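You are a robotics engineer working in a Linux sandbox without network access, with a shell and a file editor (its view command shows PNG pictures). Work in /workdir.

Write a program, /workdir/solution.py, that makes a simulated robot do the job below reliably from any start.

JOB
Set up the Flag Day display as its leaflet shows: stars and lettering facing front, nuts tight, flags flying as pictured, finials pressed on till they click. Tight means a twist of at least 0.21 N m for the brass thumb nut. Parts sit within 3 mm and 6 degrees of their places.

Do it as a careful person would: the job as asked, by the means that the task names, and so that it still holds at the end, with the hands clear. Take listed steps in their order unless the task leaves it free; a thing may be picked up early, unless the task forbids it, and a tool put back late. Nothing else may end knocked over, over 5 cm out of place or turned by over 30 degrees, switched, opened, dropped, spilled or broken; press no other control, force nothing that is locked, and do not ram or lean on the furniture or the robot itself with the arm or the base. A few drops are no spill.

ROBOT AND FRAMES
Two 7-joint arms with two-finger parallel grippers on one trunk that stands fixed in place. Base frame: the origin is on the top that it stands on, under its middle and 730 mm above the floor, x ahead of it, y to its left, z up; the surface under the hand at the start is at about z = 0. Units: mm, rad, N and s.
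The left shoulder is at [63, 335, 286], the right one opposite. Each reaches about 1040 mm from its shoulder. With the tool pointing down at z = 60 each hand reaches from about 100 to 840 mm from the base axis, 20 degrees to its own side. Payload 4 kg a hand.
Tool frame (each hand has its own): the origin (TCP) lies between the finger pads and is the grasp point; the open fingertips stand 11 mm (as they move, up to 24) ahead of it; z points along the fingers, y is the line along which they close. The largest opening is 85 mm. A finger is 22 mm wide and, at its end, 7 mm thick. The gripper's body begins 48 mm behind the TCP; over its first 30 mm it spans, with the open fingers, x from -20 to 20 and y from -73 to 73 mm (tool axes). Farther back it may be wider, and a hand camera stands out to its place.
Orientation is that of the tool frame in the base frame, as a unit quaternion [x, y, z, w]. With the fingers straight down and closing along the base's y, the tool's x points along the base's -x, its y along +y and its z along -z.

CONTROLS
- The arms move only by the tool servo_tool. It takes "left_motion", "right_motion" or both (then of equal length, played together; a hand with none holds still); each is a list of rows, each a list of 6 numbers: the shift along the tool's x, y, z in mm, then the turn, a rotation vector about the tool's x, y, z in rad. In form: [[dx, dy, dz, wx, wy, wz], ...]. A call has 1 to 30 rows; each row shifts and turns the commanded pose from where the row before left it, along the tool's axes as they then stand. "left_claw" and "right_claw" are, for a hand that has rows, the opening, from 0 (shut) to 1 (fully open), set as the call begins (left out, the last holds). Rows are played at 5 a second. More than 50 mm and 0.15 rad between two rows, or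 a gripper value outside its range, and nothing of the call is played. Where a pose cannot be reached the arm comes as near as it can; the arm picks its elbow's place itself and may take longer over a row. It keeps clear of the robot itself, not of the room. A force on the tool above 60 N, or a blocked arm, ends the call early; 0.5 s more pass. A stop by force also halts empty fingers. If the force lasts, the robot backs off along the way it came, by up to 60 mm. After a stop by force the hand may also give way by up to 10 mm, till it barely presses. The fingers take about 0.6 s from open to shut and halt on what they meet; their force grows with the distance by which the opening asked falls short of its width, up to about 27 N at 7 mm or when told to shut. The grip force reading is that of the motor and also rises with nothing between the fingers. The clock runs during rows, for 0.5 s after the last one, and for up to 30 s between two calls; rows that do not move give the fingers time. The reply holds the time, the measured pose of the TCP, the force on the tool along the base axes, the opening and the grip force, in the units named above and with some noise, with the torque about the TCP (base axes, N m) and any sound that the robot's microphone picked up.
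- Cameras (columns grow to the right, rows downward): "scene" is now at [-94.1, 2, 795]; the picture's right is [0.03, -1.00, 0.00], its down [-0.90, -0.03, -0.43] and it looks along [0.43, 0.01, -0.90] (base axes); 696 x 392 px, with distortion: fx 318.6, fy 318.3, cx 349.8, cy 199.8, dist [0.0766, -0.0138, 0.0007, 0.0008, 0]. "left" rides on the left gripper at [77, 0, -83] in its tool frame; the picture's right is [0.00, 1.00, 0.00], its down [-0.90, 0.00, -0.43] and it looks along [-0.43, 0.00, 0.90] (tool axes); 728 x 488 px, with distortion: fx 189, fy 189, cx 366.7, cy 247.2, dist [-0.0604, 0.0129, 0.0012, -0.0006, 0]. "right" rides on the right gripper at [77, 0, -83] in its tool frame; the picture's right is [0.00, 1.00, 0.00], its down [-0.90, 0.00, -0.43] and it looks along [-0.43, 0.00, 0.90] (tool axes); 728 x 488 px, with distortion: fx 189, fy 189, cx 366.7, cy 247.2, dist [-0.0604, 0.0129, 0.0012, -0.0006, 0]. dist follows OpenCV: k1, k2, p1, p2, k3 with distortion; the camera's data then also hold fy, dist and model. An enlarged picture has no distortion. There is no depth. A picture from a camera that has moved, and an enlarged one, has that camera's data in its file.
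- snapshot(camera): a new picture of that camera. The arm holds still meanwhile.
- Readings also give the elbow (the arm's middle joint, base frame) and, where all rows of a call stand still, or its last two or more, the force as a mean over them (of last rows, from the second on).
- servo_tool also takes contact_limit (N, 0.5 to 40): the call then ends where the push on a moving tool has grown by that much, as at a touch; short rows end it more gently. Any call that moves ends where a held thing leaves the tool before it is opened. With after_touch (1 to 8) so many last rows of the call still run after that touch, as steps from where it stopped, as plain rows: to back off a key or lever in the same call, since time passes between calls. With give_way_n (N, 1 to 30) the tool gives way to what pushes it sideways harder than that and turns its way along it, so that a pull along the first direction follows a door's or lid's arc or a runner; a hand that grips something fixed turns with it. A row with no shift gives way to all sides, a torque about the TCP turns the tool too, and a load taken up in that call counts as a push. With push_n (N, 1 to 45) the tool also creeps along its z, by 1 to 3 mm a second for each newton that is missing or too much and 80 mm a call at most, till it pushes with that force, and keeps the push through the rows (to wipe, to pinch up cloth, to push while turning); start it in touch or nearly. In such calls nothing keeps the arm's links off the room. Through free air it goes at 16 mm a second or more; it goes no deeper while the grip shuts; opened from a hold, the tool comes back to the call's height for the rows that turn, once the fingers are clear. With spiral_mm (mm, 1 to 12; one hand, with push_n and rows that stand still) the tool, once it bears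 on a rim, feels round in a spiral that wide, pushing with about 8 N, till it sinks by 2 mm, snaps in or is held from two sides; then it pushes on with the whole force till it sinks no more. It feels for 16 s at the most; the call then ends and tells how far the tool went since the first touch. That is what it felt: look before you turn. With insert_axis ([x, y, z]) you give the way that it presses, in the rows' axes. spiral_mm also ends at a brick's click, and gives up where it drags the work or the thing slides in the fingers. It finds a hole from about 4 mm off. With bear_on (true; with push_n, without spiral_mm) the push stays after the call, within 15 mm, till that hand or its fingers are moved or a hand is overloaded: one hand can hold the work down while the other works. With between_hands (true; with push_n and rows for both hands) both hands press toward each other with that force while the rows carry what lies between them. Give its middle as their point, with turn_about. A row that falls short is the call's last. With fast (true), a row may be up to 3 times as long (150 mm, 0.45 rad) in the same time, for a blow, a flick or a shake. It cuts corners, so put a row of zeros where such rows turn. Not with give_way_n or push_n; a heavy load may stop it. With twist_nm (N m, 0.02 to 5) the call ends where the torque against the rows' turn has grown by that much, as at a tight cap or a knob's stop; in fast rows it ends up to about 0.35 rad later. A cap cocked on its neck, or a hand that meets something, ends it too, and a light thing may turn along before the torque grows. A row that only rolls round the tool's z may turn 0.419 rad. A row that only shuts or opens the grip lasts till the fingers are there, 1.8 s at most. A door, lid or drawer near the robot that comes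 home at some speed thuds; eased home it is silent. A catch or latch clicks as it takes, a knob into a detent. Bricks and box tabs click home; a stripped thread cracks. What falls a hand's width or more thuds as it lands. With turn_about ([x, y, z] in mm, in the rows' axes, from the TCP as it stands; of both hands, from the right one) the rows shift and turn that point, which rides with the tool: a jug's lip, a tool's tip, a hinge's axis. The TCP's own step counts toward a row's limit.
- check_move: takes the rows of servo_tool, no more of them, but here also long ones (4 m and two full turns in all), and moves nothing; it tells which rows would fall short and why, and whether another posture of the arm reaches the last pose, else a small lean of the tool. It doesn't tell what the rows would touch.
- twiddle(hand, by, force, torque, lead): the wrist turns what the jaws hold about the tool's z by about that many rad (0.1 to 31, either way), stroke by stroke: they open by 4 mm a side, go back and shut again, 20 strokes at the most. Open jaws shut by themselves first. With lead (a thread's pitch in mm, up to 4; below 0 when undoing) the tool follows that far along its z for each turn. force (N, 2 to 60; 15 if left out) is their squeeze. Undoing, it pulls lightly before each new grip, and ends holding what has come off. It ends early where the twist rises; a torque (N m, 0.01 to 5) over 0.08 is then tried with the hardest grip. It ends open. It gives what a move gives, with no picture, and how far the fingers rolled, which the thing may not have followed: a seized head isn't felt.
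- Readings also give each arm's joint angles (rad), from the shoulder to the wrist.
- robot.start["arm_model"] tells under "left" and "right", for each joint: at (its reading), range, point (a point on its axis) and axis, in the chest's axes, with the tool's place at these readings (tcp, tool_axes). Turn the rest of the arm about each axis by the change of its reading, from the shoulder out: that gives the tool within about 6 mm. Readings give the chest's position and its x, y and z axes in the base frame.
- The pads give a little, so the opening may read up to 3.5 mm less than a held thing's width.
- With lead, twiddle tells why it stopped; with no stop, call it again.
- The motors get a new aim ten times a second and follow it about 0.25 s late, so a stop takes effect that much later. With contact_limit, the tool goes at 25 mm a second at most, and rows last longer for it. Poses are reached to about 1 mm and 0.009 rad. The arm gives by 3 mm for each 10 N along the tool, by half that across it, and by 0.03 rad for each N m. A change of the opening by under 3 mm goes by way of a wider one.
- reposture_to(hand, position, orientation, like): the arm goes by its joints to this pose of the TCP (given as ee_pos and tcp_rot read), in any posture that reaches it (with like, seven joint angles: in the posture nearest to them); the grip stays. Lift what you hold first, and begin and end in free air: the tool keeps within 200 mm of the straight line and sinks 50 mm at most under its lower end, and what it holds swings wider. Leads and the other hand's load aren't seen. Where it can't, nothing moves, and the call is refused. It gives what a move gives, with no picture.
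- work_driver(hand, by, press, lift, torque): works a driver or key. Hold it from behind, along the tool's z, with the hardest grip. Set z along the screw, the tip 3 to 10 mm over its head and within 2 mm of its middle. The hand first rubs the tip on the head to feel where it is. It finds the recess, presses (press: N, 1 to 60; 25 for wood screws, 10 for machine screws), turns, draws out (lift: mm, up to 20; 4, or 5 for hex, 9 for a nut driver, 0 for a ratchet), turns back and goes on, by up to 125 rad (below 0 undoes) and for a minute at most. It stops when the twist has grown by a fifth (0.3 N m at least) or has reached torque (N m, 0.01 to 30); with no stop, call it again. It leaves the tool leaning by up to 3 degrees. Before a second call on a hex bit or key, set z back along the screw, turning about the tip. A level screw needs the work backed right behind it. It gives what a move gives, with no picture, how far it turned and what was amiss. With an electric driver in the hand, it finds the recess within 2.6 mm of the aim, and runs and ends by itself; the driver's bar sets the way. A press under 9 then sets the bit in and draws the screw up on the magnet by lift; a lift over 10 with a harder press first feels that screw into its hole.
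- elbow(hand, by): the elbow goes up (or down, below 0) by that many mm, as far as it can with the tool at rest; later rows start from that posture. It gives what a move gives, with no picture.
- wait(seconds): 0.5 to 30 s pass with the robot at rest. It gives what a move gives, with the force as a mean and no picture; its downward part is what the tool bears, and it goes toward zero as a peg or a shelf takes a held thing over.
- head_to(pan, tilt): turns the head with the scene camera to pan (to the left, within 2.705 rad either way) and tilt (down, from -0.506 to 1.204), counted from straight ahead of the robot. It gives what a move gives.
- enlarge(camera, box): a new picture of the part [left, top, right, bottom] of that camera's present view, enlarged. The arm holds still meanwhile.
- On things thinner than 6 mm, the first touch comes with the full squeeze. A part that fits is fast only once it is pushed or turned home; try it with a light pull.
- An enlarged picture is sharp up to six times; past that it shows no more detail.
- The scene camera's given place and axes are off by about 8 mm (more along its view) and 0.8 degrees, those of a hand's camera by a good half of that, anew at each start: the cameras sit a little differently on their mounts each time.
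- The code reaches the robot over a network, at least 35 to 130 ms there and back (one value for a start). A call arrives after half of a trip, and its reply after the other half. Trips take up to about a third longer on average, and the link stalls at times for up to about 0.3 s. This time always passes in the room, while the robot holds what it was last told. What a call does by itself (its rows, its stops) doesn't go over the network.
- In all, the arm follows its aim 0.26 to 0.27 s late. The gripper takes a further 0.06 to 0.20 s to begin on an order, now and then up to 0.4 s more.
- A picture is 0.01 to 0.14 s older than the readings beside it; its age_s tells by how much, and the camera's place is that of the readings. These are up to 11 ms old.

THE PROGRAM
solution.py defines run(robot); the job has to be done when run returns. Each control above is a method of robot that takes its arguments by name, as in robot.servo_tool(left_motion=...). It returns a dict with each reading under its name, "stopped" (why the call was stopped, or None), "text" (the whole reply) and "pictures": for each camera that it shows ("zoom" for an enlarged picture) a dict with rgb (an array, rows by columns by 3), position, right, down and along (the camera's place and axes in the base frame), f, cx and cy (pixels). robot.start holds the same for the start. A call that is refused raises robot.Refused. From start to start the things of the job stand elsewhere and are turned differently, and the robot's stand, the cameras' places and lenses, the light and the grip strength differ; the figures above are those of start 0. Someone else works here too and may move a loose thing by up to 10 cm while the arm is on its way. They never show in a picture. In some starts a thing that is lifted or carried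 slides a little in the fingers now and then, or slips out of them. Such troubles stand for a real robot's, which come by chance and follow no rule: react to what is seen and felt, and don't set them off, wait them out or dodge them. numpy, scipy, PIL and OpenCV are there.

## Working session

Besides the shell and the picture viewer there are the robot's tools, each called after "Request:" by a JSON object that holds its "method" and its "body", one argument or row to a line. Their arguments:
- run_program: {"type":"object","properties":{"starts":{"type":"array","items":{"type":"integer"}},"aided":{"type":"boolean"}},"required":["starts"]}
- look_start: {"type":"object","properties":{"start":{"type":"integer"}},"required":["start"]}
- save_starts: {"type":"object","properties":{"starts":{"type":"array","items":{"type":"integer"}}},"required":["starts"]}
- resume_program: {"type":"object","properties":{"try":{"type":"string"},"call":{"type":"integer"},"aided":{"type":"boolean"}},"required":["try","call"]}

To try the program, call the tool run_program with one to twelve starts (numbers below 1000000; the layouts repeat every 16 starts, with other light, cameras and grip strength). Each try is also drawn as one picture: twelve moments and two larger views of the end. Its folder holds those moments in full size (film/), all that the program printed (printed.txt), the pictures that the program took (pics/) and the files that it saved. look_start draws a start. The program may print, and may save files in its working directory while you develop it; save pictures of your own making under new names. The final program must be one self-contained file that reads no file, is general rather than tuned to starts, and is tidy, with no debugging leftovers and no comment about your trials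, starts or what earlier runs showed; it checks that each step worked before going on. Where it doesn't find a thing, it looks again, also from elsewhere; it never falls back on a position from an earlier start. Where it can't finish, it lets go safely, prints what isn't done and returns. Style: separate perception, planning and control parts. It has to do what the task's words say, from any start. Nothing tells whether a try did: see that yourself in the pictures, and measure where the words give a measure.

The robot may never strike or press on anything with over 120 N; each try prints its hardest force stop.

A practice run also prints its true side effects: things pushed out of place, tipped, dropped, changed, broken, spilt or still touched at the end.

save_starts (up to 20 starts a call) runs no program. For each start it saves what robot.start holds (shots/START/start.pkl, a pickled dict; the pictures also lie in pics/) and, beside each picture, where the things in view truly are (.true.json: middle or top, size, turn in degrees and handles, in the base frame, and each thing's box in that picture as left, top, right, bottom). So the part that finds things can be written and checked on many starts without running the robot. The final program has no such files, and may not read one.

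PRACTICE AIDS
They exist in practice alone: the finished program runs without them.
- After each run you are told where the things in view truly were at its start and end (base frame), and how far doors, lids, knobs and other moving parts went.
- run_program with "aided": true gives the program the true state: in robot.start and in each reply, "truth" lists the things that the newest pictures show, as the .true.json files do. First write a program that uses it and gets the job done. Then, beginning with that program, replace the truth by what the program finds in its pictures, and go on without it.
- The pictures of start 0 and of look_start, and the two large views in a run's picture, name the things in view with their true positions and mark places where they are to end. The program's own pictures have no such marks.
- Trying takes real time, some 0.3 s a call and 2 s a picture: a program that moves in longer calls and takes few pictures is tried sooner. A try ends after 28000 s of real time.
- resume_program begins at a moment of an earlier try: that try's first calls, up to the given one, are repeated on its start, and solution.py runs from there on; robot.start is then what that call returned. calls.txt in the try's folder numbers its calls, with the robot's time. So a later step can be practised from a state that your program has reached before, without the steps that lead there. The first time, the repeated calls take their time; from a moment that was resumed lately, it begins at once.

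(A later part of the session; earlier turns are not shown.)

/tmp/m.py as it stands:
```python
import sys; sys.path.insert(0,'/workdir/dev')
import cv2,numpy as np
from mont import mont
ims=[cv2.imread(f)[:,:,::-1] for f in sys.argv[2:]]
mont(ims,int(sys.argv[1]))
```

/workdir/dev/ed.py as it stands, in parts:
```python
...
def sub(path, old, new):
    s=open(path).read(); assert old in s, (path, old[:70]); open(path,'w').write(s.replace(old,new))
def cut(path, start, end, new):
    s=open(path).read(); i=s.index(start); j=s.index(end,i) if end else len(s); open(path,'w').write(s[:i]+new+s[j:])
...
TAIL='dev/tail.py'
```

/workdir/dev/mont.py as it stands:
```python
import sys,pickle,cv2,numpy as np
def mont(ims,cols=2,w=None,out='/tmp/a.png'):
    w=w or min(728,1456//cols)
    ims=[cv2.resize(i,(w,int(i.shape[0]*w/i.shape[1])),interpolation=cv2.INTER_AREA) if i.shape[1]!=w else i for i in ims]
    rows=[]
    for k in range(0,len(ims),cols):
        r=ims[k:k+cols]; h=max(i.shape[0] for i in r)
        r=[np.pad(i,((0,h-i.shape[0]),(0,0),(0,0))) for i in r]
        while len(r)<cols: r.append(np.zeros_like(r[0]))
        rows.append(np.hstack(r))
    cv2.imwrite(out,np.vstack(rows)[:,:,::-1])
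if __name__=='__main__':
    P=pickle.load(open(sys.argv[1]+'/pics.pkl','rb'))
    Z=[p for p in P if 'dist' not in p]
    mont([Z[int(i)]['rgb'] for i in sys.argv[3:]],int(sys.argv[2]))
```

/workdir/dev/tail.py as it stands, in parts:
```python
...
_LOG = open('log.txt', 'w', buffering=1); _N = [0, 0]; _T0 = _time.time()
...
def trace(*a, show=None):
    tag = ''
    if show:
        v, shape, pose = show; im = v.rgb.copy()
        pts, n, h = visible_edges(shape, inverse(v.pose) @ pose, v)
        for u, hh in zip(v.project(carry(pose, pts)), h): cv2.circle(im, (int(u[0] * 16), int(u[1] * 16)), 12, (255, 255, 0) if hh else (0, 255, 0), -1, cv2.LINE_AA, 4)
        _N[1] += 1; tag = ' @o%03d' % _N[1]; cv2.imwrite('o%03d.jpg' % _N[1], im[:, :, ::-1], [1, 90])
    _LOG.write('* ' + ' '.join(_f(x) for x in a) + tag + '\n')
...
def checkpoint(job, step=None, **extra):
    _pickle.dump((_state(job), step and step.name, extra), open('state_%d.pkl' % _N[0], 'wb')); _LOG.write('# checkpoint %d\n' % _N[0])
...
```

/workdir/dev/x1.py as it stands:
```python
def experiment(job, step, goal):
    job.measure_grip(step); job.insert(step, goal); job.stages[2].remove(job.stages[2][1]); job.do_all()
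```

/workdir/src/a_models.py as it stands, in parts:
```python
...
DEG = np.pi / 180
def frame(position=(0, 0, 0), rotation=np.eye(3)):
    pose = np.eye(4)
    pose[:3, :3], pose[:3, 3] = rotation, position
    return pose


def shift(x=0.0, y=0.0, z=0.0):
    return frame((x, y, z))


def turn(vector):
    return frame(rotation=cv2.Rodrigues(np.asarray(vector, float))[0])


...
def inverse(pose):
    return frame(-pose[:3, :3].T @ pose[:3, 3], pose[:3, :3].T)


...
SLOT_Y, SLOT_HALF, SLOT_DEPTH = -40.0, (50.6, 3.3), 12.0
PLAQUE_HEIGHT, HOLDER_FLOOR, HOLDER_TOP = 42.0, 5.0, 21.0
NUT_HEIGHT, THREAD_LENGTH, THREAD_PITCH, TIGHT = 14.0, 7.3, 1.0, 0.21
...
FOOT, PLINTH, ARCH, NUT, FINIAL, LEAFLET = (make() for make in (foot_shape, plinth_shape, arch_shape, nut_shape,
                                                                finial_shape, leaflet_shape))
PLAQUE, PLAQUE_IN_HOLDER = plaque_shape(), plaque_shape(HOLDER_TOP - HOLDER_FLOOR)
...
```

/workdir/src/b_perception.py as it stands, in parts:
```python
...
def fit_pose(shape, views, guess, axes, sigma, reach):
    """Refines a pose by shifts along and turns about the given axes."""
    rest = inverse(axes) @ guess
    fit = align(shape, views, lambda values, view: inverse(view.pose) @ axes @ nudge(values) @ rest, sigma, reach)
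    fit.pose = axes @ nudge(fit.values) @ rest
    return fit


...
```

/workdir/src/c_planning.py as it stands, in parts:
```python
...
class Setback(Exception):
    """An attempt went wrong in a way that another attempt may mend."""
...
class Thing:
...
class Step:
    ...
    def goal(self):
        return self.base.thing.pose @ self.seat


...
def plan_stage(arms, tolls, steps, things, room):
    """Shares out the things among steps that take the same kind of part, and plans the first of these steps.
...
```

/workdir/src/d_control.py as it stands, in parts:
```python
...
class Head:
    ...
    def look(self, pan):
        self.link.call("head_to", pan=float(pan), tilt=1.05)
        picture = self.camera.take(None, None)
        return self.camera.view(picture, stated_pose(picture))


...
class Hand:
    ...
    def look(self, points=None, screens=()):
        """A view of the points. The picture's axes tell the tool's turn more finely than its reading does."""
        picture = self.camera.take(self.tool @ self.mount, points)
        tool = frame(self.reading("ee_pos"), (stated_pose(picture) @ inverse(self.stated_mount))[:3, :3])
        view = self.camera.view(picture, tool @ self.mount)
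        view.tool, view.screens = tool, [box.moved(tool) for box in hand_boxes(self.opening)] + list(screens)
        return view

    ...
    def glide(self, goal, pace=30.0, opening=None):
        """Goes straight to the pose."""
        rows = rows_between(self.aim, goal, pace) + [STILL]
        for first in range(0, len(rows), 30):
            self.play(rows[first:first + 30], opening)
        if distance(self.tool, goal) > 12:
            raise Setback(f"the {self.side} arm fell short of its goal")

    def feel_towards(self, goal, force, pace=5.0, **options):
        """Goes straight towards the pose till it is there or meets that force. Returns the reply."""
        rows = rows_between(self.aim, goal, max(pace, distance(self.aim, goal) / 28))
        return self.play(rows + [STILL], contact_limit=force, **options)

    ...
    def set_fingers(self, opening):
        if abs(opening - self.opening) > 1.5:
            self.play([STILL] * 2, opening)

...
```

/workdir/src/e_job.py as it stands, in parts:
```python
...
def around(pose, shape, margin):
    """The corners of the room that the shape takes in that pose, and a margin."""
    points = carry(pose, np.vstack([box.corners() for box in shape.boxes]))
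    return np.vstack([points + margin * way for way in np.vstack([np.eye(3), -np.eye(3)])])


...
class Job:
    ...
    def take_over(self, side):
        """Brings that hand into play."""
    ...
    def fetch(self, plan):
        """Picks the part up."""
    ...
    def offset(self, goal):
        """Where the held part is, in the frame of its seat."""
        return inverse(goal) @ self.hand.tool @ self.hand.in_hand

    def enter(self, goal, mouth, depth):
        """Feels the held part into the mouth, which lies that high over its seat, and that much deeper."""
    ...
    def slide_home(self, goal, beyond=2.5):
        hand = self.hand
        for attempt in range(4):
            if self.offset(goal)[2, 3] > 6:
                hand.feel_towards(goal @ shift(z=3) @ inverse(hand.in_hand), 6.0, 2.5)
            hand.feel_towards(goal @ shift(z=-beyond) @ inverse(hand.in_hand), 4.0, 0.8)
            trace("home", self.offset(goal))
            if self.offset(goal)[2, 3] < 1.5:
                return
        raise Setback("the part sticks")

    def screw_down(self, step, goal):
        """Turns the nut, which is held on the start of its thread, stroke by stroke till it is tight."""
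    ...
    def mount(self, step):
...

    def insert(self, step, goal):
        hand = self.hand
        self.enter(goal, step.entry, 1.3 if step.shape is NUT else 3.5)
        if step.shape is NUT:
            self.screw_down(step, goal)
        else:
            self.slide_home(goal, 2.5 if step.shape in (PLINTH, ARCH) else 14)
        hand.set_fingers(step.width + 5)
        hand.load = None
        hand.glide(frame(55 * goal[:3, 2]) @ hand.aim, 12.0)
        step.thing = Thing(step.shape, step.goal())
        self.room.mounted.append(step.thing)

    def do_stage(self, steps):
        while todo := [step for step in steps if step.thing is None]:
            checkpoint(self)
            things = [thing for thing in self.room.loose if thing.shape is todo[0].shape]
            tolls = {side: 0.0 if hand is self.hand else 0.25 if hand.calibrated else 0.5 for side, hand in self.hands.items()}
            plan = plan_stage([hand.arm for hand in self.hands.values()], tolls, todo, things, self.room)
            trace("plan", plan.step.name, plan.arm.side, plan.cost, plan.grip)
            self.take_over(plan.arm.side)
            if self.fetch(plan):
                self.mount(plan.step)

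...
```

```bash
cd /workdir; cat src/d_control.py dev/tail.py dev/build.sh dev/ed.py dev/off.py dev/x1.py dev/log.sh; ls runs | tail -5; ls shots; nproc; free -g
```

```text
# ======================================================================================
# Control
# ======================================================================================

STILL = [0.0] * 6


class Link:
    """Calls the robot and keeps its newest readings."""

    def __init__(self, robot):
        self.robot, self.readings = robot, dict(robot.start)

    def call(self, control, **arguments):
        try:
            reply = getattr(self.robot, control)(**arguments)
        except self.robot.Refused as refusal:
            raise Setback(f"{control} was refused: {refusal}") from refusal
        self.readings.update(reply)
        return reply


def stated_pose(picture):
    return from_axes(picture["position"], (picture["right"], picture["down"], picture["along"]))


class Camera:
    def __init__(self, link, name):
        self.link, self.name = link, name
        self.first = link.readings["pictures"][name]
        self.wood = None

    def take(self, pose, points):
        """A picture, enlarged so that it just holds the points if any are given; pose is where the camera is."""
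        if points is None:
            return self.link.call("snapshot", camera=self.name)["pictures"][self.name]
        local = carry(inverse(pose), points)
        rays = np.c_[np.clip(local[:, :2] / np.maximum(local[:, 2:], 1.0), -2, 2), np.ones(len(local))]
        lens = np.array([[self.first["f"], 0, self.first["cx"]], [0, self.first["fy"], self.first["cy"]], [0, 0, 1]])
        pixels = cv2.projectPoints(rays, np.zeros(3), np.zeros(3), lens, np.asarray(self.first["dist"], float))[0][:, 0]
        size = np.array(self.first["rgb"].shape[1::-1])
        low, high = np.clip(pixels.min(axis=0), 0, size), np.clip(pixels.max(axis=0), 0, size)
        span = size * np.clip(((high - low) / size).max(), 1 / 6, 1)
        corner = np.clip((low + high - span) / 2, 0, size - span)
        return self.link.call("enlarge", camera=self.name, box=[int(n) for n in (*corner, *(corner + span))])["pictures"]["zoom"]

    def view(self, picture, pose):
        view = View(picture, pose)
        if self.wood is None:
            self.wood = wood_colour(view)
        view.wood = self.wood
        return view


class Head:
    def __init__(self, link):
        self.link, self.camera = link, Camera(link, "scene")

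    def look(self, pan):
        self.link.call("head_to", pan=float(pan), tilt=1.05)
        picture = self.camera.take(None, None)
        return self.camera.view(picture, stated_pose(picture))


def rows_through(poses):
    """Rows of servo_tool that lead from the first pose through the others."""
    steps = [inverse(a) @ b for a, b in zip(poses, poses[1:])]
    return [[float(value) for value in (*step[:3, 3], *rotation_vector(step))] for step in steps]


def rows_between(start, goal, pace):
    """Rows for the straight way between two poses, at most pace mm each."""
    count = int(np.ceil(max(distance(start, goal) / pace, angle_between(start, goal) / 0.12, 1e-3)))
    return rows_through([blend(start, goal, share) for share in np.linspace(0, 1, count + 1)])


def rolling_rows(angle, sink=0.0, pace=0.41):
    """Rows that roll the tool about its z while it goes along it."""
    count = max(1, int(np.ceil(abs(angle) / pace)))
    return [[0.0, 0.0, float(sink / count), 0.0, 0.0, float(angle / count)]] * count


class Hand:
    """One arm with its gripper and its camera."""

    def __init__(self, link, side):
        self.link, self.side, self.camera = link, side, Camera(link, side)
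        self.arm = Arm(side, link.readings["arm_model"][side], from_axes(link.readings["chest position"], link.readings["chest axes"]))
        self.stated_mount = inverse(self.arm.forward(self.posture[None])[0][0]) @ stated_pose(self.camera.first)
        self.mount, self.calibrated = self.stated_mount, False
        self.aim = self.tool                        # the commanded pose, which rows are counted from
        self.load, self.in_hand = None, None        # the shape that is held, and its pose in the tool frame

    def reading(self, name):
        return np.array(self.link.readings[f"{self.side}_{name}"], float)

    @property
    def tool(self):
        return frame(self.reading("ee_pos"), Rotation.from_quat(self.reading("tcp_rot")).as_matrix())

    @property
    def posture(self):
        return self.reading("joint angles")

    @property
    def opening(self):
        return float(self.reading("gripper_width"))

    def bulk(self):
        return carried_bulk(self.load, self.in_hand, self.opening) if self.load else hand_balls(self.opening)

    def rightmost(self):
        """The least y of the arm and its hand."""
        centres, radii = self.arm.link_balls(self.posture[None])
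        bulk = self.bulk()
        return min((centres[0, :, 1] - radii).min(), (carry(self.tool, bulk[:, :3])[:, 1] - bulk[:, 3]).min())

    def look(self, points=None, screens=()):
        """A view of the points. The picture's axes tell the tool's turn more finely than its reading does."""
        picture = self.camera.take(self.tool @ self.mount, points)
        tool = frame(self.reading("ee_pos"), (stated_pose(picture) @ inverse(self.stated_mount))[:3, :3])
        view = self.camera.view(picture, tool @ self.mount)
        view.tool, view.screens = tool, [box.moved(tool) for box in hand_boxes(self.opening)] + list(screens)
        return view

    def play(self, rows, opening=None, **options):
        """Plays rows and keeps track of the commanded pose. Returns the reply."""
        if opening is not None:
            options[f"{self.side}_claw"] = float(np.clip(opening / FULL_OPENING, 0, 1))
        reply = self.link.call("servo_tool", **{f"{self.side}_motion": rows}, **options)
        line = [self.aim]
        for row in rows:
            line += [line[-1] @ nudge(np.multiply(row, share)) for share in np.linspace(0.1, 1, 10)]
        if "push_n" in options or "give_way_n" in options or "twist_nm" in options and reply["stopped"]:
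            self.aim = self.tool
        elif reply["stopped"]:
            self.aim = min(line, key=lambda pose: distance(pose, self.tool) + 100 * angle_between(pose, self.tool))
        else:
            self.aim = line[-1]
        if reply["stopped"] and not options.keys() & {"contact_limit", "push_n", "twist_nm"}:
            raise Setback(f"the {self.side} arm was stopped: {reply['stopped']}")
        return reply

    def glide(self, goal, pace=30.0, opening=None):
        """Goes straight to the pose."""
        rows = rows_between(self.aim, goal, pace) + [STILL]
        for first in range(0, len(rows), 30):
            self.play(rows[first:first + 30], opening)
        if distance(self.tool, goal) > 12:
            raise Setback(f"the {self.side} arm fell short of its goal")

    def feel_towards(self, goal, force, pace=5.0, **options):
        """Goes straight towards the pose till it is there or meets that force. Returns the reply."""
        rows = rows_between(self.aim, goal, max(pace, distance(self.aim, goal) / 28))
        return self.play(rows + [STILL], contact_limit=force, **options)

    def swing(self, posture):
        tool = self.arm.forward(posture[None])[0][0]
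        reply = self.link.call("reposture_to", hand=self.side, position=tool[:3, 3].tolist(), like=posture.tolist(),
                               orientation=Rotation.from_matrix(tool[:3, :3]).as_quat().tolist())
        self.aim = tool
        if reply["stopped"] or distance(self.tool, tool) > 12:
            self.aim = self.tool
            raise Setback(f"the {self.side} arm did not get across: {reply['stopped']}")

    def travel(self, goal, posture, boxes):
        """Takes the tool, with what it holds, around the boxes to the pose."""
        if np.abs(posture - self.posture).max() < 0.12 and distance(self.tool, goal) < 25:
            return self.glide(goal)
        route = plan_route(self.arm, self.tool, self.posture, goal, posture, self.bulk(), boxes)
        out = self.arm.forward(route[:1])[0][0]
        if distance(self.tool, out) > 5:
            self.glide(out)
        for stop in route[1:]:
            self.swing(stop)
        if distance(self.aim, goal) > 2:
            self.glide(goal)

    def set_fingers(self, opening):
        if abs(opening - self.opening) > 1.5:
            self.play([STILL] * 2, opening)

    def squeeze(self):
        self.play([STILL] * 3, 0.0)

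    def holds(self, width):
        return width - 4.5 < self.opening < width + 2.5


# ---------------- development only ----------------
import os as _os, pickle as _pickle, time as _time, traceback as _tb, sys as _sys
_LOG = open('log.txt', 'w', buffering=1); _N = [0, 0]; _T0 = _time.time()
def _f(a):
    if isinstance(a, Fit): return 'fit[sup %.2f n %d v %s mr %s sd %s]' % (a.support, a.count, np.round(a.values[:3], 2), np.round(a.values[3:6] * 1e3, 1), np.round(a.spread[:3], 2))
    if isinstance(a, np.ndarray) and a.shape == (4, 4): return '<%.2f %.2f %.2f | %.2f %.2f %.2f>' % (*a[:3, 3], *(Rotation.from_matrix(a[:3, :3]).as_euler('xyz') / DEG))
    if isinstance(a, np.ndarray): return str(np.round(a, 2).tolist())
    if isinstance(a, (float, np.floating)): return '%.2f' % a
    return str(a)
def trace(*a, show=None):
    tag = ''
    if show:
        v, shape, pose = show; im = v.rgb.copy()
        pts, n, h = visible_edges(shape, inverse(v.pose) @ pose, v)
        for u, hh in zip(v.project(carry(pose, pts)), h): cv2.circle(im, (int(u[0] * 16), int(u[1] * 16)), 12, (255, 255, 0) if hh else (0, 255, 0), -1, cv2.LINE_AA, 4)
        _N[1] += 1; tag = ' @o%03d' % _N[1]; cv2.imwrite('o%03d.jpg' % _N[1], im[:, :, ::-1], [1, 90])
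    _LOG.write('* ' + ' '.join(_f(x) for x in a) + tag + '\n')
_SHAPES = {s.name: s for s in [FOOT, PLINTH, ARCH, NUT, FINIAL, LEAFLET, PLAQUE, *FLAGS.values()]}
def _state(job):
    steps = [job.foot] + [s for st in job.stages for s in st]; T = job.room.things()
    ix = lambda t: T.index(t) if t in T else None
    return dict(things=[(t.shape.name, t.pose, t.certainty) for t in T], steps={s.name: ix(s.thing) for s in steps},
                room={k: [ix(t) for t in getattr(job.room, k)] for k in ('leaflets', 'loose', 'mounted')},
                stands=[(b.pose, b.half) for b in job.room.stands], limit=job.room.right_limit, hand=job.hand.side, wood=job.head.camera.wood,
                hands={s: (h.stated_mount, h.mount, h.calibrated, h.camera.wood, h.load and h.load.name, h.in_hand, h.aim) for s, h in job.hands.items()},
                readings={k: v for k, v in job.link.readings.items() if k != 'pictures'}, start=job.link.robot.first)
def checkpoint(job, step=None, **extra):
    _pickle.dump((_state(job), step and step.name, extra), open('state_%d.pkl' % _N[0], 'wb')); _LOG.write('# checkpoint %d\n' % _N[0])
def _restore(robot, path):
    S, stepname, extra = _pickle.load(open(path, 'rb')); now = robot.start; robot.start = robot.first = S['start']
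    job = Job(robot); job.link.readings.update(S['readings']); job.link.readings.update({k: v for k, v in now.items() if k != 'pictures'})
    T = [Thing(_SHAPES[n], p, c) for n, p, c in S['things']]; job.room.foot = T[0]
    for k, v in S['room'].items(): setattr(job.room, k, [T[i] for i in v])
    steps = {s.name: s for s in [job.foot] + [s for st in job.stages for s in st]}
    for n, i in S['steps'].items(): steps[n].thing = None if i is None else T[i]
    job.room.stands = [Box(*b) for b in S['stands']]; job.room.right_limit = S['limit']; job.hand = job.hands[S['hand']]; job.head.camera.wood = S['wood']
    for s, (sm, m, c, w, l, ih, aim) in S['hands'].items():
        h = job.hands[s]; h.aim = aim; h.stated_mount, h.mount, h.calibrated, h.camera.wood, h.load, h.in_hand = sm, m, c, w, l and _SHAPES[l], ih
    return job, steps.get(stepname), extra
def _short(l):
    for a, b in (('np.float64', ''), (" hand): the force on the tool changed by as much as was asked; the commanded pose now lies on the row's line, as far along as the tool got", ') TOUCH'), ('stopped=stopped in ', ''), ("'camera': ", ''), ("'contact_limit'", 'lim'), ("'right_claw'", 'claw'), ("'left_claw'", 'claw'), (', ', ' '), ('[0.0 0.0 0.0]', '0')): l = l.replace(a, b)
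    return l
class _Spy:
    def __init__(s, r): s.r, s.start, s.first, s.Refused = r, r.start, r.start, r.Refused
    def __getattr__(s, name):
        def call(**k):
            side = k.get('hand') or ('left' if 'left_motion' in k else 'right'); rows = k.get(side + '_motion')
            a = {x: (round(y, 2) if isinstance(y, float) else y) for x, y in k.items() if 'motion' not in x and x not in ('position', 'orientation', 'like', 'hand')}
            try: r = getattr(s.r, name)(**k)
            except s.Refused as e: _LOG.write('REFUSED %s %s %s\n' % (name, k, e)); raise
            _N[0] += 1; line = '%d %s %s' % (_N[0], name[:5], a or '')
            if rows: line += ' %dr%s' % (len(rows), _f(np.sum(rows, axis=0)[:3]))
            if side + '_ee_pos' in r and name not in ('head_to',):
                line += ' %s t%.0f p%s F%s w%s g%.0f' % (side[0], r['clock'], r[side + '_ee_pos'], r[side + '_force'], r[side + '_gripper_width'], r[side + '_grasp_force'])
                if 'like' in k: line += ' dq%.2f' % np.abs(np.array(k['like']) - r[side + '_joint angles']).max()
                known = tuple(x + ':' for x in r)
                line += ' ' + ' | '.join(l for l in r['text'].split('\n') if l.strip() and not l.startswith(known))
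                line += ''.join(' %s=%s' % (x, r[x]) for x in r if r[x] is not None and 'joints allow' not in x and not x.startswith('stopped in') and x not in ('text', 'pictures', 'clock', 'truth') and not x.startswith(('left_', 'right_', 'chest', 'head ')))
            _LOG.write(_short(line) + '\n'); return r
        return call
_look = Hand.look
def _keep(self, *a, **k):
    v = _look(self, *a, **k)
    _pickle.dump(dict(png=cv2.imencode('.png', v.rgb)[1], pose=v.pose, f=v.f, centre=v.centre, wood=v.wood, tool=v.tool, opening=self.opening, in_hand=self.in_hand,
                      screens=[(type(b).__name__, b.pose, b.half) for b in v.screens]), open('v%d.pkl' % _N[0], 'wb')); return v
Hand.look = _keep
_run = run
def run(robot):
    spy = _Spy(robot)
    try:
        if RESUME:
            _N[0] = int(RESUME.split('_')[-1][:-4]); job, step, extra = _restore(spy, RESUME)
            experiment(job, step, **extra)
        else: _run(spy)
    except Exception: _LOG.write(_tb.format_exc()); print(_tb.format_exc()[-600:])
    _LOG.write('END real %.0f s\n' % (_time.time() - _T0))
def experiment(job, step, **extra): job.do_all()
RESUME = None
#!/bin/bash
# build.sh [state.pkl [experiment.py]]
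cd /workdir; cat src/[a-e]_*.py dev/tail.py > solution.py
[ -n "$1" ] && echo "RESUME = '/workdir/runs/$1'" >> solution.py
[ -n "$2" ] && cat dev/$2 >> solution.py
python3 -m py_compile solution.py && echo built
import os; os.chdir('/workdir')
def sub(path, old, new):
    s=open(path).read(); assert old in s, (path, old[:70]); open(path,'w').write(s.replace(old,new))
def cut(path, start, end, new):
    s=open(path).read(); i=s.index(start); j=s.index(end,i) if end else len(s); open(path,'w').write(s[:i]+new+s[j:])
A,B,C,D,J=[f'src/{n}.py' for n in ('a_models','b_perception','c_planning','d_control','e_job')]
TAIL='dev/tail.py'
import sys,pickle,glob,time,types
G=types.ModuleType('G'); sys.modules['G']=G
exec(compile(''.join(open(f).read() for f in sorted(glob.glob('/workdir/src/[a-e]_*.py'))),'src','exec'),G.__dict__)
from G import *
from mont import mont
np.set_printoptions(precision=2,suppress=True,linewidth=200)
def overlay(v,items):
    im=v.rgb.copy()
    for shape,pose in items:
        pts,n,h=visible_edges(shape,inverse(v.pose)@pose,v)
        for u,hh in zip(v.project(carry(pose,pts)),h): cv2.circle(im,(int(u[0]*16),int(u[1]*16)),12,(255,255,0) if hh else (0,255,0),-1,cv2.LINE_AA,4)
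    return im
def show(T): return '(%.2f %.2f %.2f yaw %.2f tilt %.2f)'%(*T[:3,3],heading(T)/DEG,np.arccos(min(1,abs(T[2,2])))/DEG)
G.trace=lambda *a,**k: None
G.checkpoint=G.trace
def load(run,n):
    d=pickle.load(open(f'/workdir/runs/{run}/v{n}.pkl','rb'))
    v=View(dict(rgb=cv2.imdecode(d['png'],1),f=d['f'],cx=d['centre'][0],cy=d['centre'][1]),d['pose']); v.wood,v.tool,v.opening,v.in_hand=d['wood'],d['tool'],d['opening'],d['in_hand']
    v.screens=[getattr(G,k)(p,h) for k,p,h in d['screens']]; return v
import json
def pic(path):
    d=json.load(open(path+'.json')); d['rgb']=cv2.imread(path+'.png')[:,:,::-1]; return d
def experiment(job, step, goal):
    job.measure_grip(step); job.insert(step, goal); job.stages[2].remove(job.stages[2][1]); job.do_all()
#!/bin/bash
# log.sh [from-line-pattern] : shows the newest run's log
d=$(ls -d /workdir/runs/* | tail -1); echo $d
if [ -n "$1" ]; then sed -n "/$1/,\$p" $d/log.txt; else cat $d/log.txt; fi | grep -vE '^[0-9]+ (enlar|snaps|head_)' | cut -c1-${2:-300}
019_start0
020_start0
021_start0
022_start0
023_start0
0
1
10
11
12
13
14
15
2
3
4
5
6
7
8
9
2
               total        used        free      shared  buff/cache   available
Mem:               3           0           3           0           0           3
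Swap:              0           0           0
```

View /workdir/start0/pics/000_scene.png

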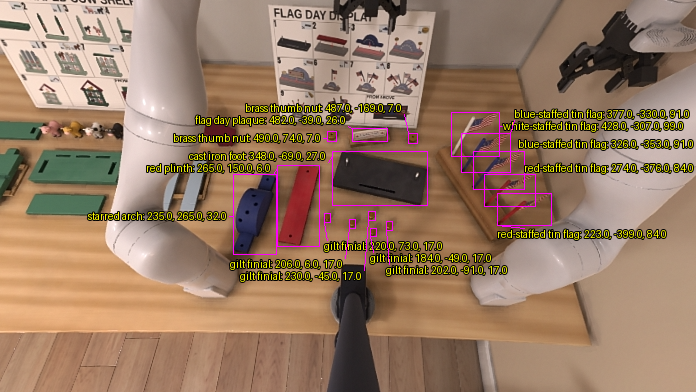

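```bash
cd /workdir; ls runs/023_start0 runs/023_start0/film; dev/log.sh "checkpoint 109" 260; cat dev/t9.py; ls dev
```

```text
runs/023_start0:
calls.txt
film
film.png
log.txt
o001.jpg
o002.jpg
o003.jpg
o004.jpg
pics
printed.txt
solution.py
state_109.pkl
state_120.pkl
v112.pkl
v119.pkl
v120.pkl
v72.pkl

runs/023_start0/film:
00_144s.png
01_154s.png
02_165s.png
03_176s.png
04_187s.png
05_198s.png
06_220s.png
07_234s.png
08_247s.png
09_262s.png
10_276s.png
11_286s.png
/workdir/runs/023_start0
# checkpoint 109
* plan plaque right 1.02 <-50.17 0.00 55.08 | 180.00 30.00 180.00>
110 servo {claw: 0.21} 2r0 r t255 p[380.3 23.1 125.5] F[0.1 -0.1 0.5] w17.6 g0 
111 repos  r t259 p[475.0 12.4 114.7] F[0.4 0.8 0.3] w17.6 g0 dq0.02 
* pick plaque <480.34 -37.46 5.00 | 0.00 0.00 -83.83> fit[sup 0.85 n 128 v [1.05 4.55 0.  ] mr [ 0.   0.  78.4] sd [0.03 0.1  0.  ]] @o002
113 servo {lim: 6.0} 13r[31.25 -2.22 45.46] r t262 p[472.6 16.2 59.0] F[-0.6 -0.4 0.3] w17.6 g0 
114 servo {claw: 0.0} 3r0 r t264 p[472.5 16.5 60.1] F[-0.2 -0.8 0.4] w6.1 g26 
* gripped <0.01 0.41 -0.03 | 0.14 -0.04 0.20>
115 servo  5r[-18.0 0.0 -31.18] r t265 p[472.9 16.7 95.9] F[-0.6 0.3 -0.4] w6.1 g26 
116 servo  2r[-14.77 0.81 -25.9] r t267 p[474.2 14.8 125.2] F[-0.3 0.4 0.2] w6.1 g25 
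117 repos  r t269 p[319.3 -11.1 232.7] F[-0.6 -0.4 -0.9] w6.1 g26 dq0.04 
118 servo  6r[70.0 0.01 121.24] r t271 p[317.9 -11.0 91.0] F[0.9 0.2 -0.1] w6.1 g26 
* in hand fit[sup 0.79 n 84 v [-5.56  0.52  0.63] mr [13.7 12.2 -2.3] sd [0.54 0.17 1.66]] @o003
* base fit[sup 0.99 n 147 v [-0.18  0.6   0.  ] mr [0.  0.  0.4] sd [0.03 0.06 0.  ]] @o004
# checkpoint 120
121 servo  4r[14.47 -0.24 14.03] r t272 p[319.3 -5.5 72.5] F[0.1 0.7 -0.1] w6.1 g26 
122 servo {lim: 3.0} 13r[4.59 -0.12 7.74] r t275 p[320.1 -5.2 69.9] F[0.0 1.3 -0.2] w6.1 g26  row 9 (right) TOUCH
* enter <-0.72 -0.67 11.63 | -0.19 -0.10 -0.20>
123 servo  2r[-1.18 0.42 -1.13] r t276 p[320.7 -6.5 70.9] F[-0.7 -0.6 -0.1] w6.1 g26 
124 servo {lim: 3.0} 10r[3.64 -0.09 6.13] r t279 p[320.6 -6.2 65.0] F[-0.2 1.4 2.7] w6.1 g25 
* enter <0.45 0.12 7.05 | -0.17 -0.44 -0.12>
125 servo {lim: 6.0} 3r[1.9 -0.44 2.35] r t280 p[320.6 -5.6 61.9] F[0.6 1.7 2.0] w6.1 g26 
126 servo {lim: 4.0} 23r[8.68 -0.22 14.62] r t281 p[320.3 -6.7 61.2] F[0.2 0.4 0.1] w6.1 g26  row 5 (right) TOUCH
* home <0.84 -0.13 3.08 | -0.17 -0.26 -0.19>
127 servo {lim: 4.0} 23r[8.6 -0.22 14.48] r t283 p[320.3 -6.6 61.1] F[-0.4 0.4 1.4] w6.1 g26  row 5 (right) TOUCH
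* home <0.75 -0.15 2.98 | -0.17 -0.26 -0.19>
128 servo {lim: 4.0} 22r[8.52 -0.22 14.35] r t284 p[320.3 -6.5 61.1] F[0.1 0.1 1.6] w6.1 g26  row 3 (right) TOUCH
* home <0.65 -0.18 2.98 | -0.17 -0.26 -0.19>
129 servo {lim: 4.0} 22r[8.52 -0.22 14.35] r t286 p[320.6 -5.4 61.0] F[-0.1 -0.3 0.2] w6.1 g26  row 5 (right) TOUCH
* home <-0.49 -0.12 2.88 | -0.17 -0.26 -0.19>
Traceback (most recent call last):
  File "solution.py", line 1736, in run
    experiment(job, step, **extra)
    ~~~~~~~~~~^^^^^^^^^^^^^^^^^^^^
  File "solution.py", line 1744, in experiment
    job.measure_grip(step); job.insert(step, goal); job.stages[2].remove(job.stages[2][1]); job.do_all()
                                                                                            ~~~~~~~~~~^^
  File "solution.py", line 1653, in do_all
    self.do_stage(steps)
    ~~~~~~~~~~~~~^^^^^^^
  File "solution.py", line 1638, in do_stage
    self.mount(plan.step)
    ~~~~~~~~~~^^^^^^^^^^^
  File "solution.py", line 1614, in mount
    self.insert(step, goal)
    ~~~~~~~~~~~^^^^^^^^^^^^
  File "solution.py", line 1622, in insert
    self.slide_home(goal, 2.5 if step.shape in (PLINTH, ARCH) else 14)
    ~~~~~~~~~~~~~~~^^^^^^^^^^^^^^^^^^^^^^^^^^^^^^^^^^^^^^^^^^^^^^^^^^^
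  File "solution.py", line 1570, in slide_home
    raise Setback("the part sticks")
<run_path>.Setback: the part sticks
END real 172 s
from off import *
import json
NAMES={'cast iron foot':FOOT,'red plinth':PLINTH,'starred arch':ARCH,'brass thumb nut':NUT,'flag day plaque':PLAQUE,'gilt finial':FINIAL,'red-staffed tin flag':FLAGS['red'],'blue-staffed tin flag':FLAGS['blue'],'white-staffed tin flag':FLAGS['white']}
def truth(k):
    out=[]
    for f in glob.glob(f'/workdir/shots/{k}/pics/*.true.json'):
        for t in json.load(open(f))['things']:
            if t['name'] in NAMES:
                sh=NAMES[t['name']]; T=on_table(*t['centre'][:2],t['yaw']*DEG)@sh.rests[0]@shift(-37*('flag' in sh.name))
                if not any(o.shape is sh and distance(o.pose,T)<3 for o in out): out.append(Thing(sh,T))
    return out
if __name__=='__main__':
  for k in range(16):
    s=pickle.load(open(f'/workdir/shots/{k}/start.pkl','rb')); th=truth(k)
    foot=[t for t in th if t.shape is FOOT]
    print(k,len(th),[show(t.pose) for t in foot],'L',np.round(s['left_ee_pos']),'R',np.round(s['right_ee_pos']),np.round(s['right_elbow']), s['left_joint angles'][6],s['right_joint angles'][6], s['head pan, tilt'])
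    print('    flags',[(round(t.pose[0,3]),round(t.pose[1,3]),round(heading(t.pose)/DEG)) for t in th if 'flag' in t.shape.name])
__pycache__
build.sh
cal0.npy
cal8.npy
cal8b.npy
ed.py
fit0.py
kin0.py
lib0.py
log.sh
m8.pkl
mont.py
off.py
shapefit.py
t1.py
t10.py
t11.py
t12.py
t13.py
t14.py
t15.py
t16.py
t17.py
t18.py
t19.py
t2.py
t20.py
t21.py
t22.py
t3.py
t4.py
t5.py
t6.py
t7.py
t8.py
t9.py
tail.py
x1.py
```

```bash
cd /workdir; cat > /tmp/e.py <<'EOF'
import sys; sys.path.insert(0,'/workdir/dev')
from ed import *
sub(A,"PLAQUE_HEIGHT, HOLDER_FLOOR, HOLDER_TOP = 42.0, 5.0, 21.0","PLAQUE_HALF, PLAQUE_HEIGHT, HOLDER_FLOOR, HOLDER_TOP = 50.0, 42.0, 5.0, 16.0")
cut(J,"    def insert(self, step, goal):","    def do_stage",'''    def slot_in(self, goal):
        """Sets the plaque in with its held end first, and draws that end against the end of the slot."""
        hand = self.hand
        end = np.sign((inverse(hand.in_hand))[0, 3]) * X
        corner = goal @ shift(*(PLAQUE_HALF * end))

        def slanted(inset, angle):
            return corner @ shift(*(-inset * end)) @ turn(angle * np.cross(Z, end)) @ shift(*(-PLAQUE_HALF * end))

        self.enter(slanted(6, 6 * DEG), SLOT_DEPTH - 5.2 + 5.2, 4.0, lift=5.2)
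        for height, angle in ((5, 6 * DEG), (1, 0.0)):
            along = -(inverse(corner) @ hand.aim @ hand.in_hand @ shift(*(PLAQUE_HALF * end)))[:3, 3] @ end
            hand.feel_towards(shift(z=height) @ slanted(along + 0.5, angle) @ inverse(hand.in_hand), 4.0, 1.0)
            trace("lowered", self.offset(goal))
            hand.feel_towards(frame((along + 5) * goal[:3, :3] @ end) @ hand.aim, 2.5, 0.8)
            trace("drawn", self.offset(goal))

    def press_on(self, goal):
        hand = self.hand
        for force in (5, 9):
            hand.feel_towards(goal @ shift(z=-6) @ inverse(hand.in_hand), force, 0.8)
            trace("pressed", force, self.offset(goal))

    def insert(self, step, goal):
        hand = self.hand
        if step.shape is PLAQUE:
            self.slot_in(goal)
        else:
            self.enter(goal, step.entry, 1.3 if step.shape is NUT else 3.5)
        if step.shape is NUT:
            self.screw_down(step, goal)
        elif step.shape is FINIAL:
            self.press_on(goal)
        elif step.shape is not PLAQUE:
            self.slide_home(goal, 2.5 if step.shape in (PLINTH, ARCH) else 14)
        hand.set_fingers(step.width + 5)
        hand.load = None
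        hand.glide(frame(55 * goal[:3, 2]) @ hand.aim, 12.0)
        step.thing = Thing(step.shape, step.goal())
        self.room.mounted.append(step.thing)
        self.inspect(step)

    def inspect(self, step):
        view = self.hand.look(around(step.goal(), step.shape, 10))
        fit = fit_pose(step.shape, [view], step.goal(), step.goal(), (0.3, 0.3, 6, 0.02, 0.08 if step.shape is PLAQUE else 0.02, 0), 6)
        trace("inspect", step.name, step.goal(), fit, show=(view, step.shape, fit.pose))
        true_state(self, step)

''')
sub(J,"self.enter(slanted(6, 6 * DEG), SLOT_DEPTH - 5.2 + 5.2, 4.0, lift=5.2)","self.enter(slanted(6, 6 * DEG), SLOT_DEPTH, 4.0)")
sub(J,'''            if self.offset(goal)[2, 3] < 1.5:
                return
        raise Setback("the part sticks")''','''            if self.offset(goal)[2, 3] < 1.5 or beyond > 5 and attempt:
                return
        raise Setback("the part sticks")''')
sub(TAIL,"_SHAPES =",'''def true_state(job, step):
    t = job.link.readings.get('truth'); key = step.shape.name.split()[0]
    if t:
        for x in (t['things'] if isinstance(t, dict) else t):
            if key in x['name'] and np.linalg.norm(np.array(x['centre']) - step.goal()[:3, 3]) < 140: _LOG.write('  truth %s\\n' % {k: v for k, v in x.items() if k != 'box'})
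_SHAPES =''')
open('dev/x1.py','w').write('''def experiment(job, step):
    job.stages[2][:] = [s for s in job.stages[2] if s.thing]
    for steps in job.stages[:-1]: job.do_stage(steps)
    steps = job.stages[-1]; checkpoint(job)
    things = [thing for thing in job.room.loose if thing.shape is FINIAL]
    plan = plan_stage([hand.arm for hand in job.hands.values()], {'left': 5, 'right': 0}, steps, things, job.room)
    trace("plan", plan.step.name, plan.arm.side, plan.cost, plan.grip)
    job.take_over(plan.arm.side)
    if job.fetch(plan): job.mount(plan.step)
''')
EOF
python3 /tmp/e.py; dev/build.sh 023_start0/state_109.pkl x1.py; grep -n "^109\|^110" runs/023_start0/calls.txt | cut -c1-200
```

```text
built
109:109 253.3 s servo_tool
110:110 255.1 s servo_tool
```

Request:
{"method": "resume_program", "body": {
  "try": "023_start0",
  "call": 109,
  "aided": true
}}

```text
start 0: the program ran to its end; ended at 342 s after 50 calls; force stops 0; side effects: none; picture: runs/024_start0/film.png
truly, at the start (base frame, mm): cast iron foot middle [348.0, -69.0, 27.0], turned -102.0 degrees; red plinth middle [265.0, 150.0, 6.0], turned -8.0 degrees; starred arch middle [235.0, 265.0, 32.0], turned 169.0 degrees; red-staffed tin flag middle [223.0, -399.0, 84.0], turned -66.0 degrees; blue-staffed tin flag middle [326.0, -353.0, 91.0], turned -66.0 degrees; white-staffed tin flag middle [428.0, -307.0, 99.0], turned -66.0 degrees; blue-staffed tin flag middle [377.0, -330.0, 91.0], turned -66.0 degrees; red-staffed tin flag middle [274.0, -376.0, 84.0], turned -66.0 degrees; flag day plaque middle [482.0, -39.0, 26.0], turned -79.0 degrees; gilt finial middle [220.0, 73.0, 17.0], turned -150.0 degrees; gilt finial middle [184.0, -49.0, 17.0],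 turned 157.0 degrees; gilt finial middle [206.0, 6.0, 17.0], turned 161.0 degrees; gilt finial middle [202.0, -91.0, 17.0], turned 179.0 degrees; gilt finial middle [230.0, -45.0, 17.0], turned -150.0 degrees; brass thumb nut middle [490.0, 74.0, 7.0], turned -176.0 degrees; brass thumb nut middle [487.0, -169.0, 7.0], turned -169.0 degrees
truly, at the end (base frame, mm): cast iron foot middle [348.0, -69.0, 27.0], turned -103.0 degrees; red plinth middle [359.0, -71.0, 24.0], turned 78.0 degrees; starred arch middle [359.0, -72.0, 62.0], turned -102.0 degrees; red-staffed tin flag middle [223.0, -399.0, 84.0], turned -66.0 degrees; blue-staffed tin flag middle [326.0, -353.0, 91.0], turned -66.0 degrees; white-staffed tin flag middle [367.0, -114.0, 153.0], turned -100.0 degrees; blue-staffed tin flag middle [377.0, -330.0, 91.0], turned -66.0 degrees; red-staffed tin flag middle [274.0, -376.0, 84.0], turned -66.0 degrees; flag day plaque middle [309.0, -60.0, 27.0], turned -102.0 degrees; gilt finial middle [220.0, 73.0, 17.0], turned -150.0 degrees; gilt finial middle [184.0, -49.0, 17.0], turned 157.0 degrees; gilt finial middle [206.0, 6.0, 17.0], turned 161.0 degrees; gilt finial middle [202.0, -91.0, 17.0], turned 179.0 degrees; gilt finial middle [230.0, -45.0, 17.0], turned -150.0 degrees; brass thumb nut middle [381.0, 24.0, 51.0], turned 148.0 degrees; brass thumb nut middle [487.0, -169.0, 7.0], turned -169.0 degrees
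ion.py", line 1776, in run
    experiment(job, step, **extra)
    ~~~~~~~~~~^^^^^^^^^^^^^^^^^^^^
  File "solution.py", line 1785, in experiment
    for steps in job.stages[:-1]: job.do_stage(steps)
                                  ~~~~~~~~~~~~^^^^^^^
  File "solution.py", line 1669, in do_stage
    plan = plan_stage([hand.arm for hand in self.hands.values()], tolls, todo, things, self.room)
  File "solution.py", line 1135, in plan_stage
    raise Setback(f"no way to take a part for the {steps[0].name} and seat it")
<run_path>.Setback: no way to take a part for the right blue flag and seat it
```

```bash
cd /workdir; dev/log.sh "" 230
```

```text
/workdir/runs/024_start0
# checkpoint 109
* plan plaque right 1.02 <-50.17 0.00 55.08 | 180.00 30.00 180.00>
110 servo {claw: 0.21} 2r0 r t255 p[380.4 23.6 125.4] F[-0.1 -0.1 -0.4] w17.7 g0 
111 repos  r t259 p[474.8 12.5 114.8] F[-0.4 0.2 0.2] w17.7 g0 dq0.01 
* pick plaque <480.34 -37.46 5.00 | 0.00 0.00 -83.83> fit[sup 0.93 n 141 v [ 2.08 -1.79  0.  ] mr [ 0.   0.  80.2] sd [0.03 0.1  0.  ]] @o001
113 servo {lim: 6.0} 13r[25.68 -2.19 48.67] r t262 p[473.4 9.1 58.9] F[-0.7 0.5 0.0] w17.7 g0 
114 servo {claw: 0.0} 3r0 r t264 p[473.5 9.1 59.0] F[0.7 -0.4 0.4] w6.0 g26 
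* gripped <-0.33 0.27 1.44 | 0.09 0.12 -0.02>
115 servo  5r[-18.0 0.0 -31.18] r t265 p[473.9 9.6 95.5] F[-1.0 0.5 0.1] w6.0 g26 
116 servo  2r[-15.21 0.72 -25.19] r t267 p[475.5 7.9 124.6] F[0.5 -1.2 -0.1] w6.0 g25 
117 repos  r t269 p[318.8 -11.8 232.9] F[0.1 -0.3 0.2] w6.0 g26 dq0.03 
118 servo  6r[70.0 0.01 121.24] r t271 p[318.5 -10.7 91.1] F[0.5 0.0 0.7] w6.0 g26 
* in hand fit[sup 0.84 n 95 v [-0.67  0.37 -1.11] mr [ 2.5 -4.8 -1.9] sd [0.42 0.13 1.45]] @o002
* base fit[sup 1.00 n 148 v [-0.14  0.63  0.  ] mr [0.  0.  0.2] sd [0.03 0.06 0.  ]] @o003
# checkpoint 120
121 servo  4r[10.94 0.2 15.15] r t273 p[318.9 -9.8 73.0] F[-0.3 -0.2 -0.3] w6.0 g26 
122 servo {lim: 3.0} 13r[4.71 -0.03 8.25] r t276 p[319.7 -11.2 65.1] F[-0.3 0.5 -0.7] w6.0 g25 
* enter <-0.11 0.31 5.79 | 0.07 0.14 0.03>
123 servo {lim: 4.0} 2r[-0.13 -0.0 0.67] r t277 p[319.8 -11.0 63.9] F[-0.1 0.2 0.0] w6.0 g26 
* lowered <4.80 0.36 9.78 | 0.07 -5.86 0.03>
124 servo {lim: 2.5} 15r[8.46 -0.0 -6.09] r t279 p[320.6 -7.6 64.6] F[-0.1 -0.7 -1.0] w6.0 g26  row 9 (right) TOUCH
* drawn <1.30 0.41 10.48 | 0.07 -5.86 0.03>
125 servo {lim: 4.0} 9r[-3.11 -0.01 6.43] r t282 p[318.5 -13.0 61.1] F[2.0 2.5 -0.1] w6.0 g26 
* lowered <1.81 -0.40 1.59 | -0.02 -0.01 0.20>
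126 servo {lim: 2.5} 10r[5.8 -0.0 -3.31] r t284 p[319.5 -12.2 60.6] F[-1.0 -0.8 -0.4] w6.0 g26  row 8 (right) TOUCH
* drawn <1.00 0.28 1.26 | -0.18 -0.21 0.24>
127 servo {claw: 0.13} 2r0 r t285 p[319.6 -12.2 60.7] F[-0.5 0.4 -0.1] w10.8 g0 
128 servo  6r[-27.27 0.17 -47.76] r t287 p[318.9 -10.7 116.9] F[-0.8 0.7 0.5] w10.8 g0 
* inspect plaque <308.99 -60.40 5.70 | 0.00 0.00 -102.49> fit[sup 0.87 n 149 v [ 0.06 -0.2   0.5 ] mr [-6.3  3.5  0. ] sd [0.29 0.04 0.4 ]] @o004
  truth {'name': 'flag day plaque', 'centre': [309.0, -60.0, 27.0], 'size': [100.0, 6.0, 42.0], 'yaw': -102.0, 'tilt': 0, 'foot_top_z': [6.0, 48.0]}
# checkpoint 129
* plan white flag right 0.08 <-0.00 0.00 180.35 | 180.00 0.00 180.00>
130 servo {claw: 0.26} 2r0 r t289 p[319.0 -10.7 116.7] F[1.0 0.3 -0.4] w22.0 g0 
131 servo  3r[-14.34 -0.51 -27.72] r t290 p[319.1 -9.9 147.5] F[-0.5 0.5 0.5] w22.0 g0 
132 repos  r t296 p[412.1 -272.3 275.1] F[0.2 -0.3 -0.2] w22.0 g0 dq0.01 
133 servo  2r[-0.05 0.04 30.0] r t297 p[410.3 -273.0 247.6] F[-0.2 0.3 -0.7] w22.0 g0 
* pick white flag <412.00 -272.52 10.00 | 0.00 0.00 -65.50> fit[sup 0.97 n 92 v [ 2.31 -4.01  0.  ] mr [-6.6 -0.9  0. ] sd [0.1  0.24 0.  ]] @o005
135 servo {lim: 6.0} 13r[-3.87 0.66 55.01] r t300 p[414.4 -275.3 189.8] F[-1.0 -0.5 -0.2] w22.0 g0 
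136 servo {claw: 0.0} 3r0 r t302 p[414.3 -275.6 189.9] F[0.3 0.0 0.1] w8.1 g26 
* gripped <0.27 0.21 0.45 | -0.01 -0.11 -0.09>
137 servo  5r[-0.0 0.0 -36.0] r t303 p[414.3 -274.6 226.0] F[-0.5 0.6 -0.5] w8.1 g27 
138 servo  2r[0.82 0.45 -29.66] r t305 p[415.7 -274.6 256.8] F[0.0 0.1 0.7] w8.1 g26 
139 repos  r t309 p[373.7 -74.5 324.2] F[1.2 -0.5 0.0] w8.1 g27 dq0.07 
140 servo  2r[-0.01 0.03 30.0] r t310 p[372.5 -76.6 294.1] F[-0.1 0.5 -0.7] w8.1 g27 
* in hand fit[sup 0.86 n 95 v [ 1.52  0.61 -4.61] mr [ 2.8 37.7 -0.1] sd [1.   0.11 1.08]] @o006
* base fit[sup 0.95 n 177 v [ 0.6  -0.55  0.  ] mr [0. 0. 4.] sd [0.07 0.05 0.  ]] @o007
# checkpoint 142
143 servo  4r[-1.31 -1.24 21.57] r t311 p[373.2 -76.6 272.8] F[-0.1 0.0 -0.5] w8.1 g27 
144 servo {lim: 3.0} 13r[0.34 -0.03 8.99] r t315 p[372.5 -76.9 264.8] F[0.9 -0.2 -0.4] w8.1 g26 
* enter <0.26 -0.07 25.31 | 0.08 0.15 -0.14>
145 servo {lim: 6.0} 10r[0.79 -0.06 20.98] r t317 p[373.9 -75.9 244.0] F[-0.8 -1.0 2.1] w8.1 g26 
146 servo {lim: 4.0} 23r[0.64 -0.05 16.99] r t319 p[373.6 -75.4 244.1] F[0.4 -0.9 1.1] w8.1 g27  row 5 (right) TOUCH
* home <-1.62 0.50 4.61 | -0.00 0.22 -0.15>
147 servo {lim: 4.0} 23r[0.64 -0.05 16.99] r t320 p[373.6 -75.8 244.0] F[-0.1 0.1 0.8] w8.1 g27  row 4 (right) TOUCH
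* home <0.26 0.68 4.50 | 0.03 -0.26 -0.07>
148 servo {claw: 0.15} 2r0 r t322 p[373.7 -75.8 244.0] F[0.1 0.1 0.6] w12.7 g0 
149 servo  6r[-2.07 0.16 -54.96] r t324 p[371.2 -76.7 300.1] F[0.2 -0.3 0.8] w12.7 g0 
* inspect white flag <373.75 -75.29 63.70 | 0.00 0.00 -99.26> fit[sup 0.88 n 92 v [-0.03  0.25  4.43] mr [-0.4 10.8  0. ] sd [0.3  0.09 1.48]] @o008
  truth {'name': 'white-staffed tin flag', 'centre': [367.0, -114.0, 153.0], 'size': [82.0, 8.0, 180.0], 'yaw': -100.0, 'tilt': 2, 'foot_top_z': [62.0, 244.0]}
# checkpoint 150
* plan right blue flag right 0.21 <-0.00 0.00 176.35 | 180.00 0.00 90.00>
151 servo {claw: 0.26} 2r0 r t326 p[371.2 -76.7 299.9] F[0.0 0.3 0.1] w21.8 g0 
152 repos  r t328 p[309.9 -319.4 241.2] F[-0.7 0.6 0.4] w21.8 g0 dq0.10 
* pick right blue flag <310.08 -318.96 10.00 | 0.00 0.00 -65.50> fit[sup 0.64 n 76 v [-0.86 -1.78  0.  ] mr [21.6 32.4  0. ] sd [0.65 0.31 0.  ]] @o009
154 repos  r t331 p[254.9 -319.0 256.9] F[-1.2 -0.3 1.2] w21.8 g0 dq0.01 
# checkpoint 155
* plan left blue flag right 0.06 <0.00 -0.00 165.35 | 180.00 0.00 -0.00>
156 repos  r t337 p[360.5 -296.1 230.6] F[0.0 -0.4 -1.1] w21.8 g0 dq0.10 
* pick left blue flag <361.04 -295.74 10.00 | 0.00 0.00 -65.50> fit[sup 0.47 n 38 v [ 0.74 -1.86  0.  ] mr [18.9  2.6  0. ] sd [0.82 1.82 0.  ]] @o010
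158 repos  r t342 p[306.2 -295.9 257.0] F[0.5 0.2 1.2] w21.8 g0 dq0.12 
# checkpoint 159
Traceback (most recent call last):
  File "solution.py", line 1776, in run
    experiment(job, step, **extra)
    ~~~~~~~~~~^^^^^^^^^^^^^^^^^^^^
  File "solution.py", line 1785, in experiment
    for steps in job.stages[:-1]: job.do_stage(steps)
                                  ~~~~~~~~~~~~^^^^^^^
  File "solution.py", line 1669, in do_stage
    plan = plan_stage([hand.arm for hand in self.hands.values()], tolls, todo, things, self.room)
  File "solution.py", line 1135, in plan_stage
    raise Setback(f"no way to take a part for the {steps[0].name} and seat it")
<run_path>.Setback: no way to take a part for the right blue flag and seat it
END real 254 s
```

```bash
cd /workdir/runs/024_start0; python3 /tmp/m.py 2 o005.jpg o006.jpg o008.jpg o009.jpg o010.jpg o007.jpg
```

```text
(no output)
```

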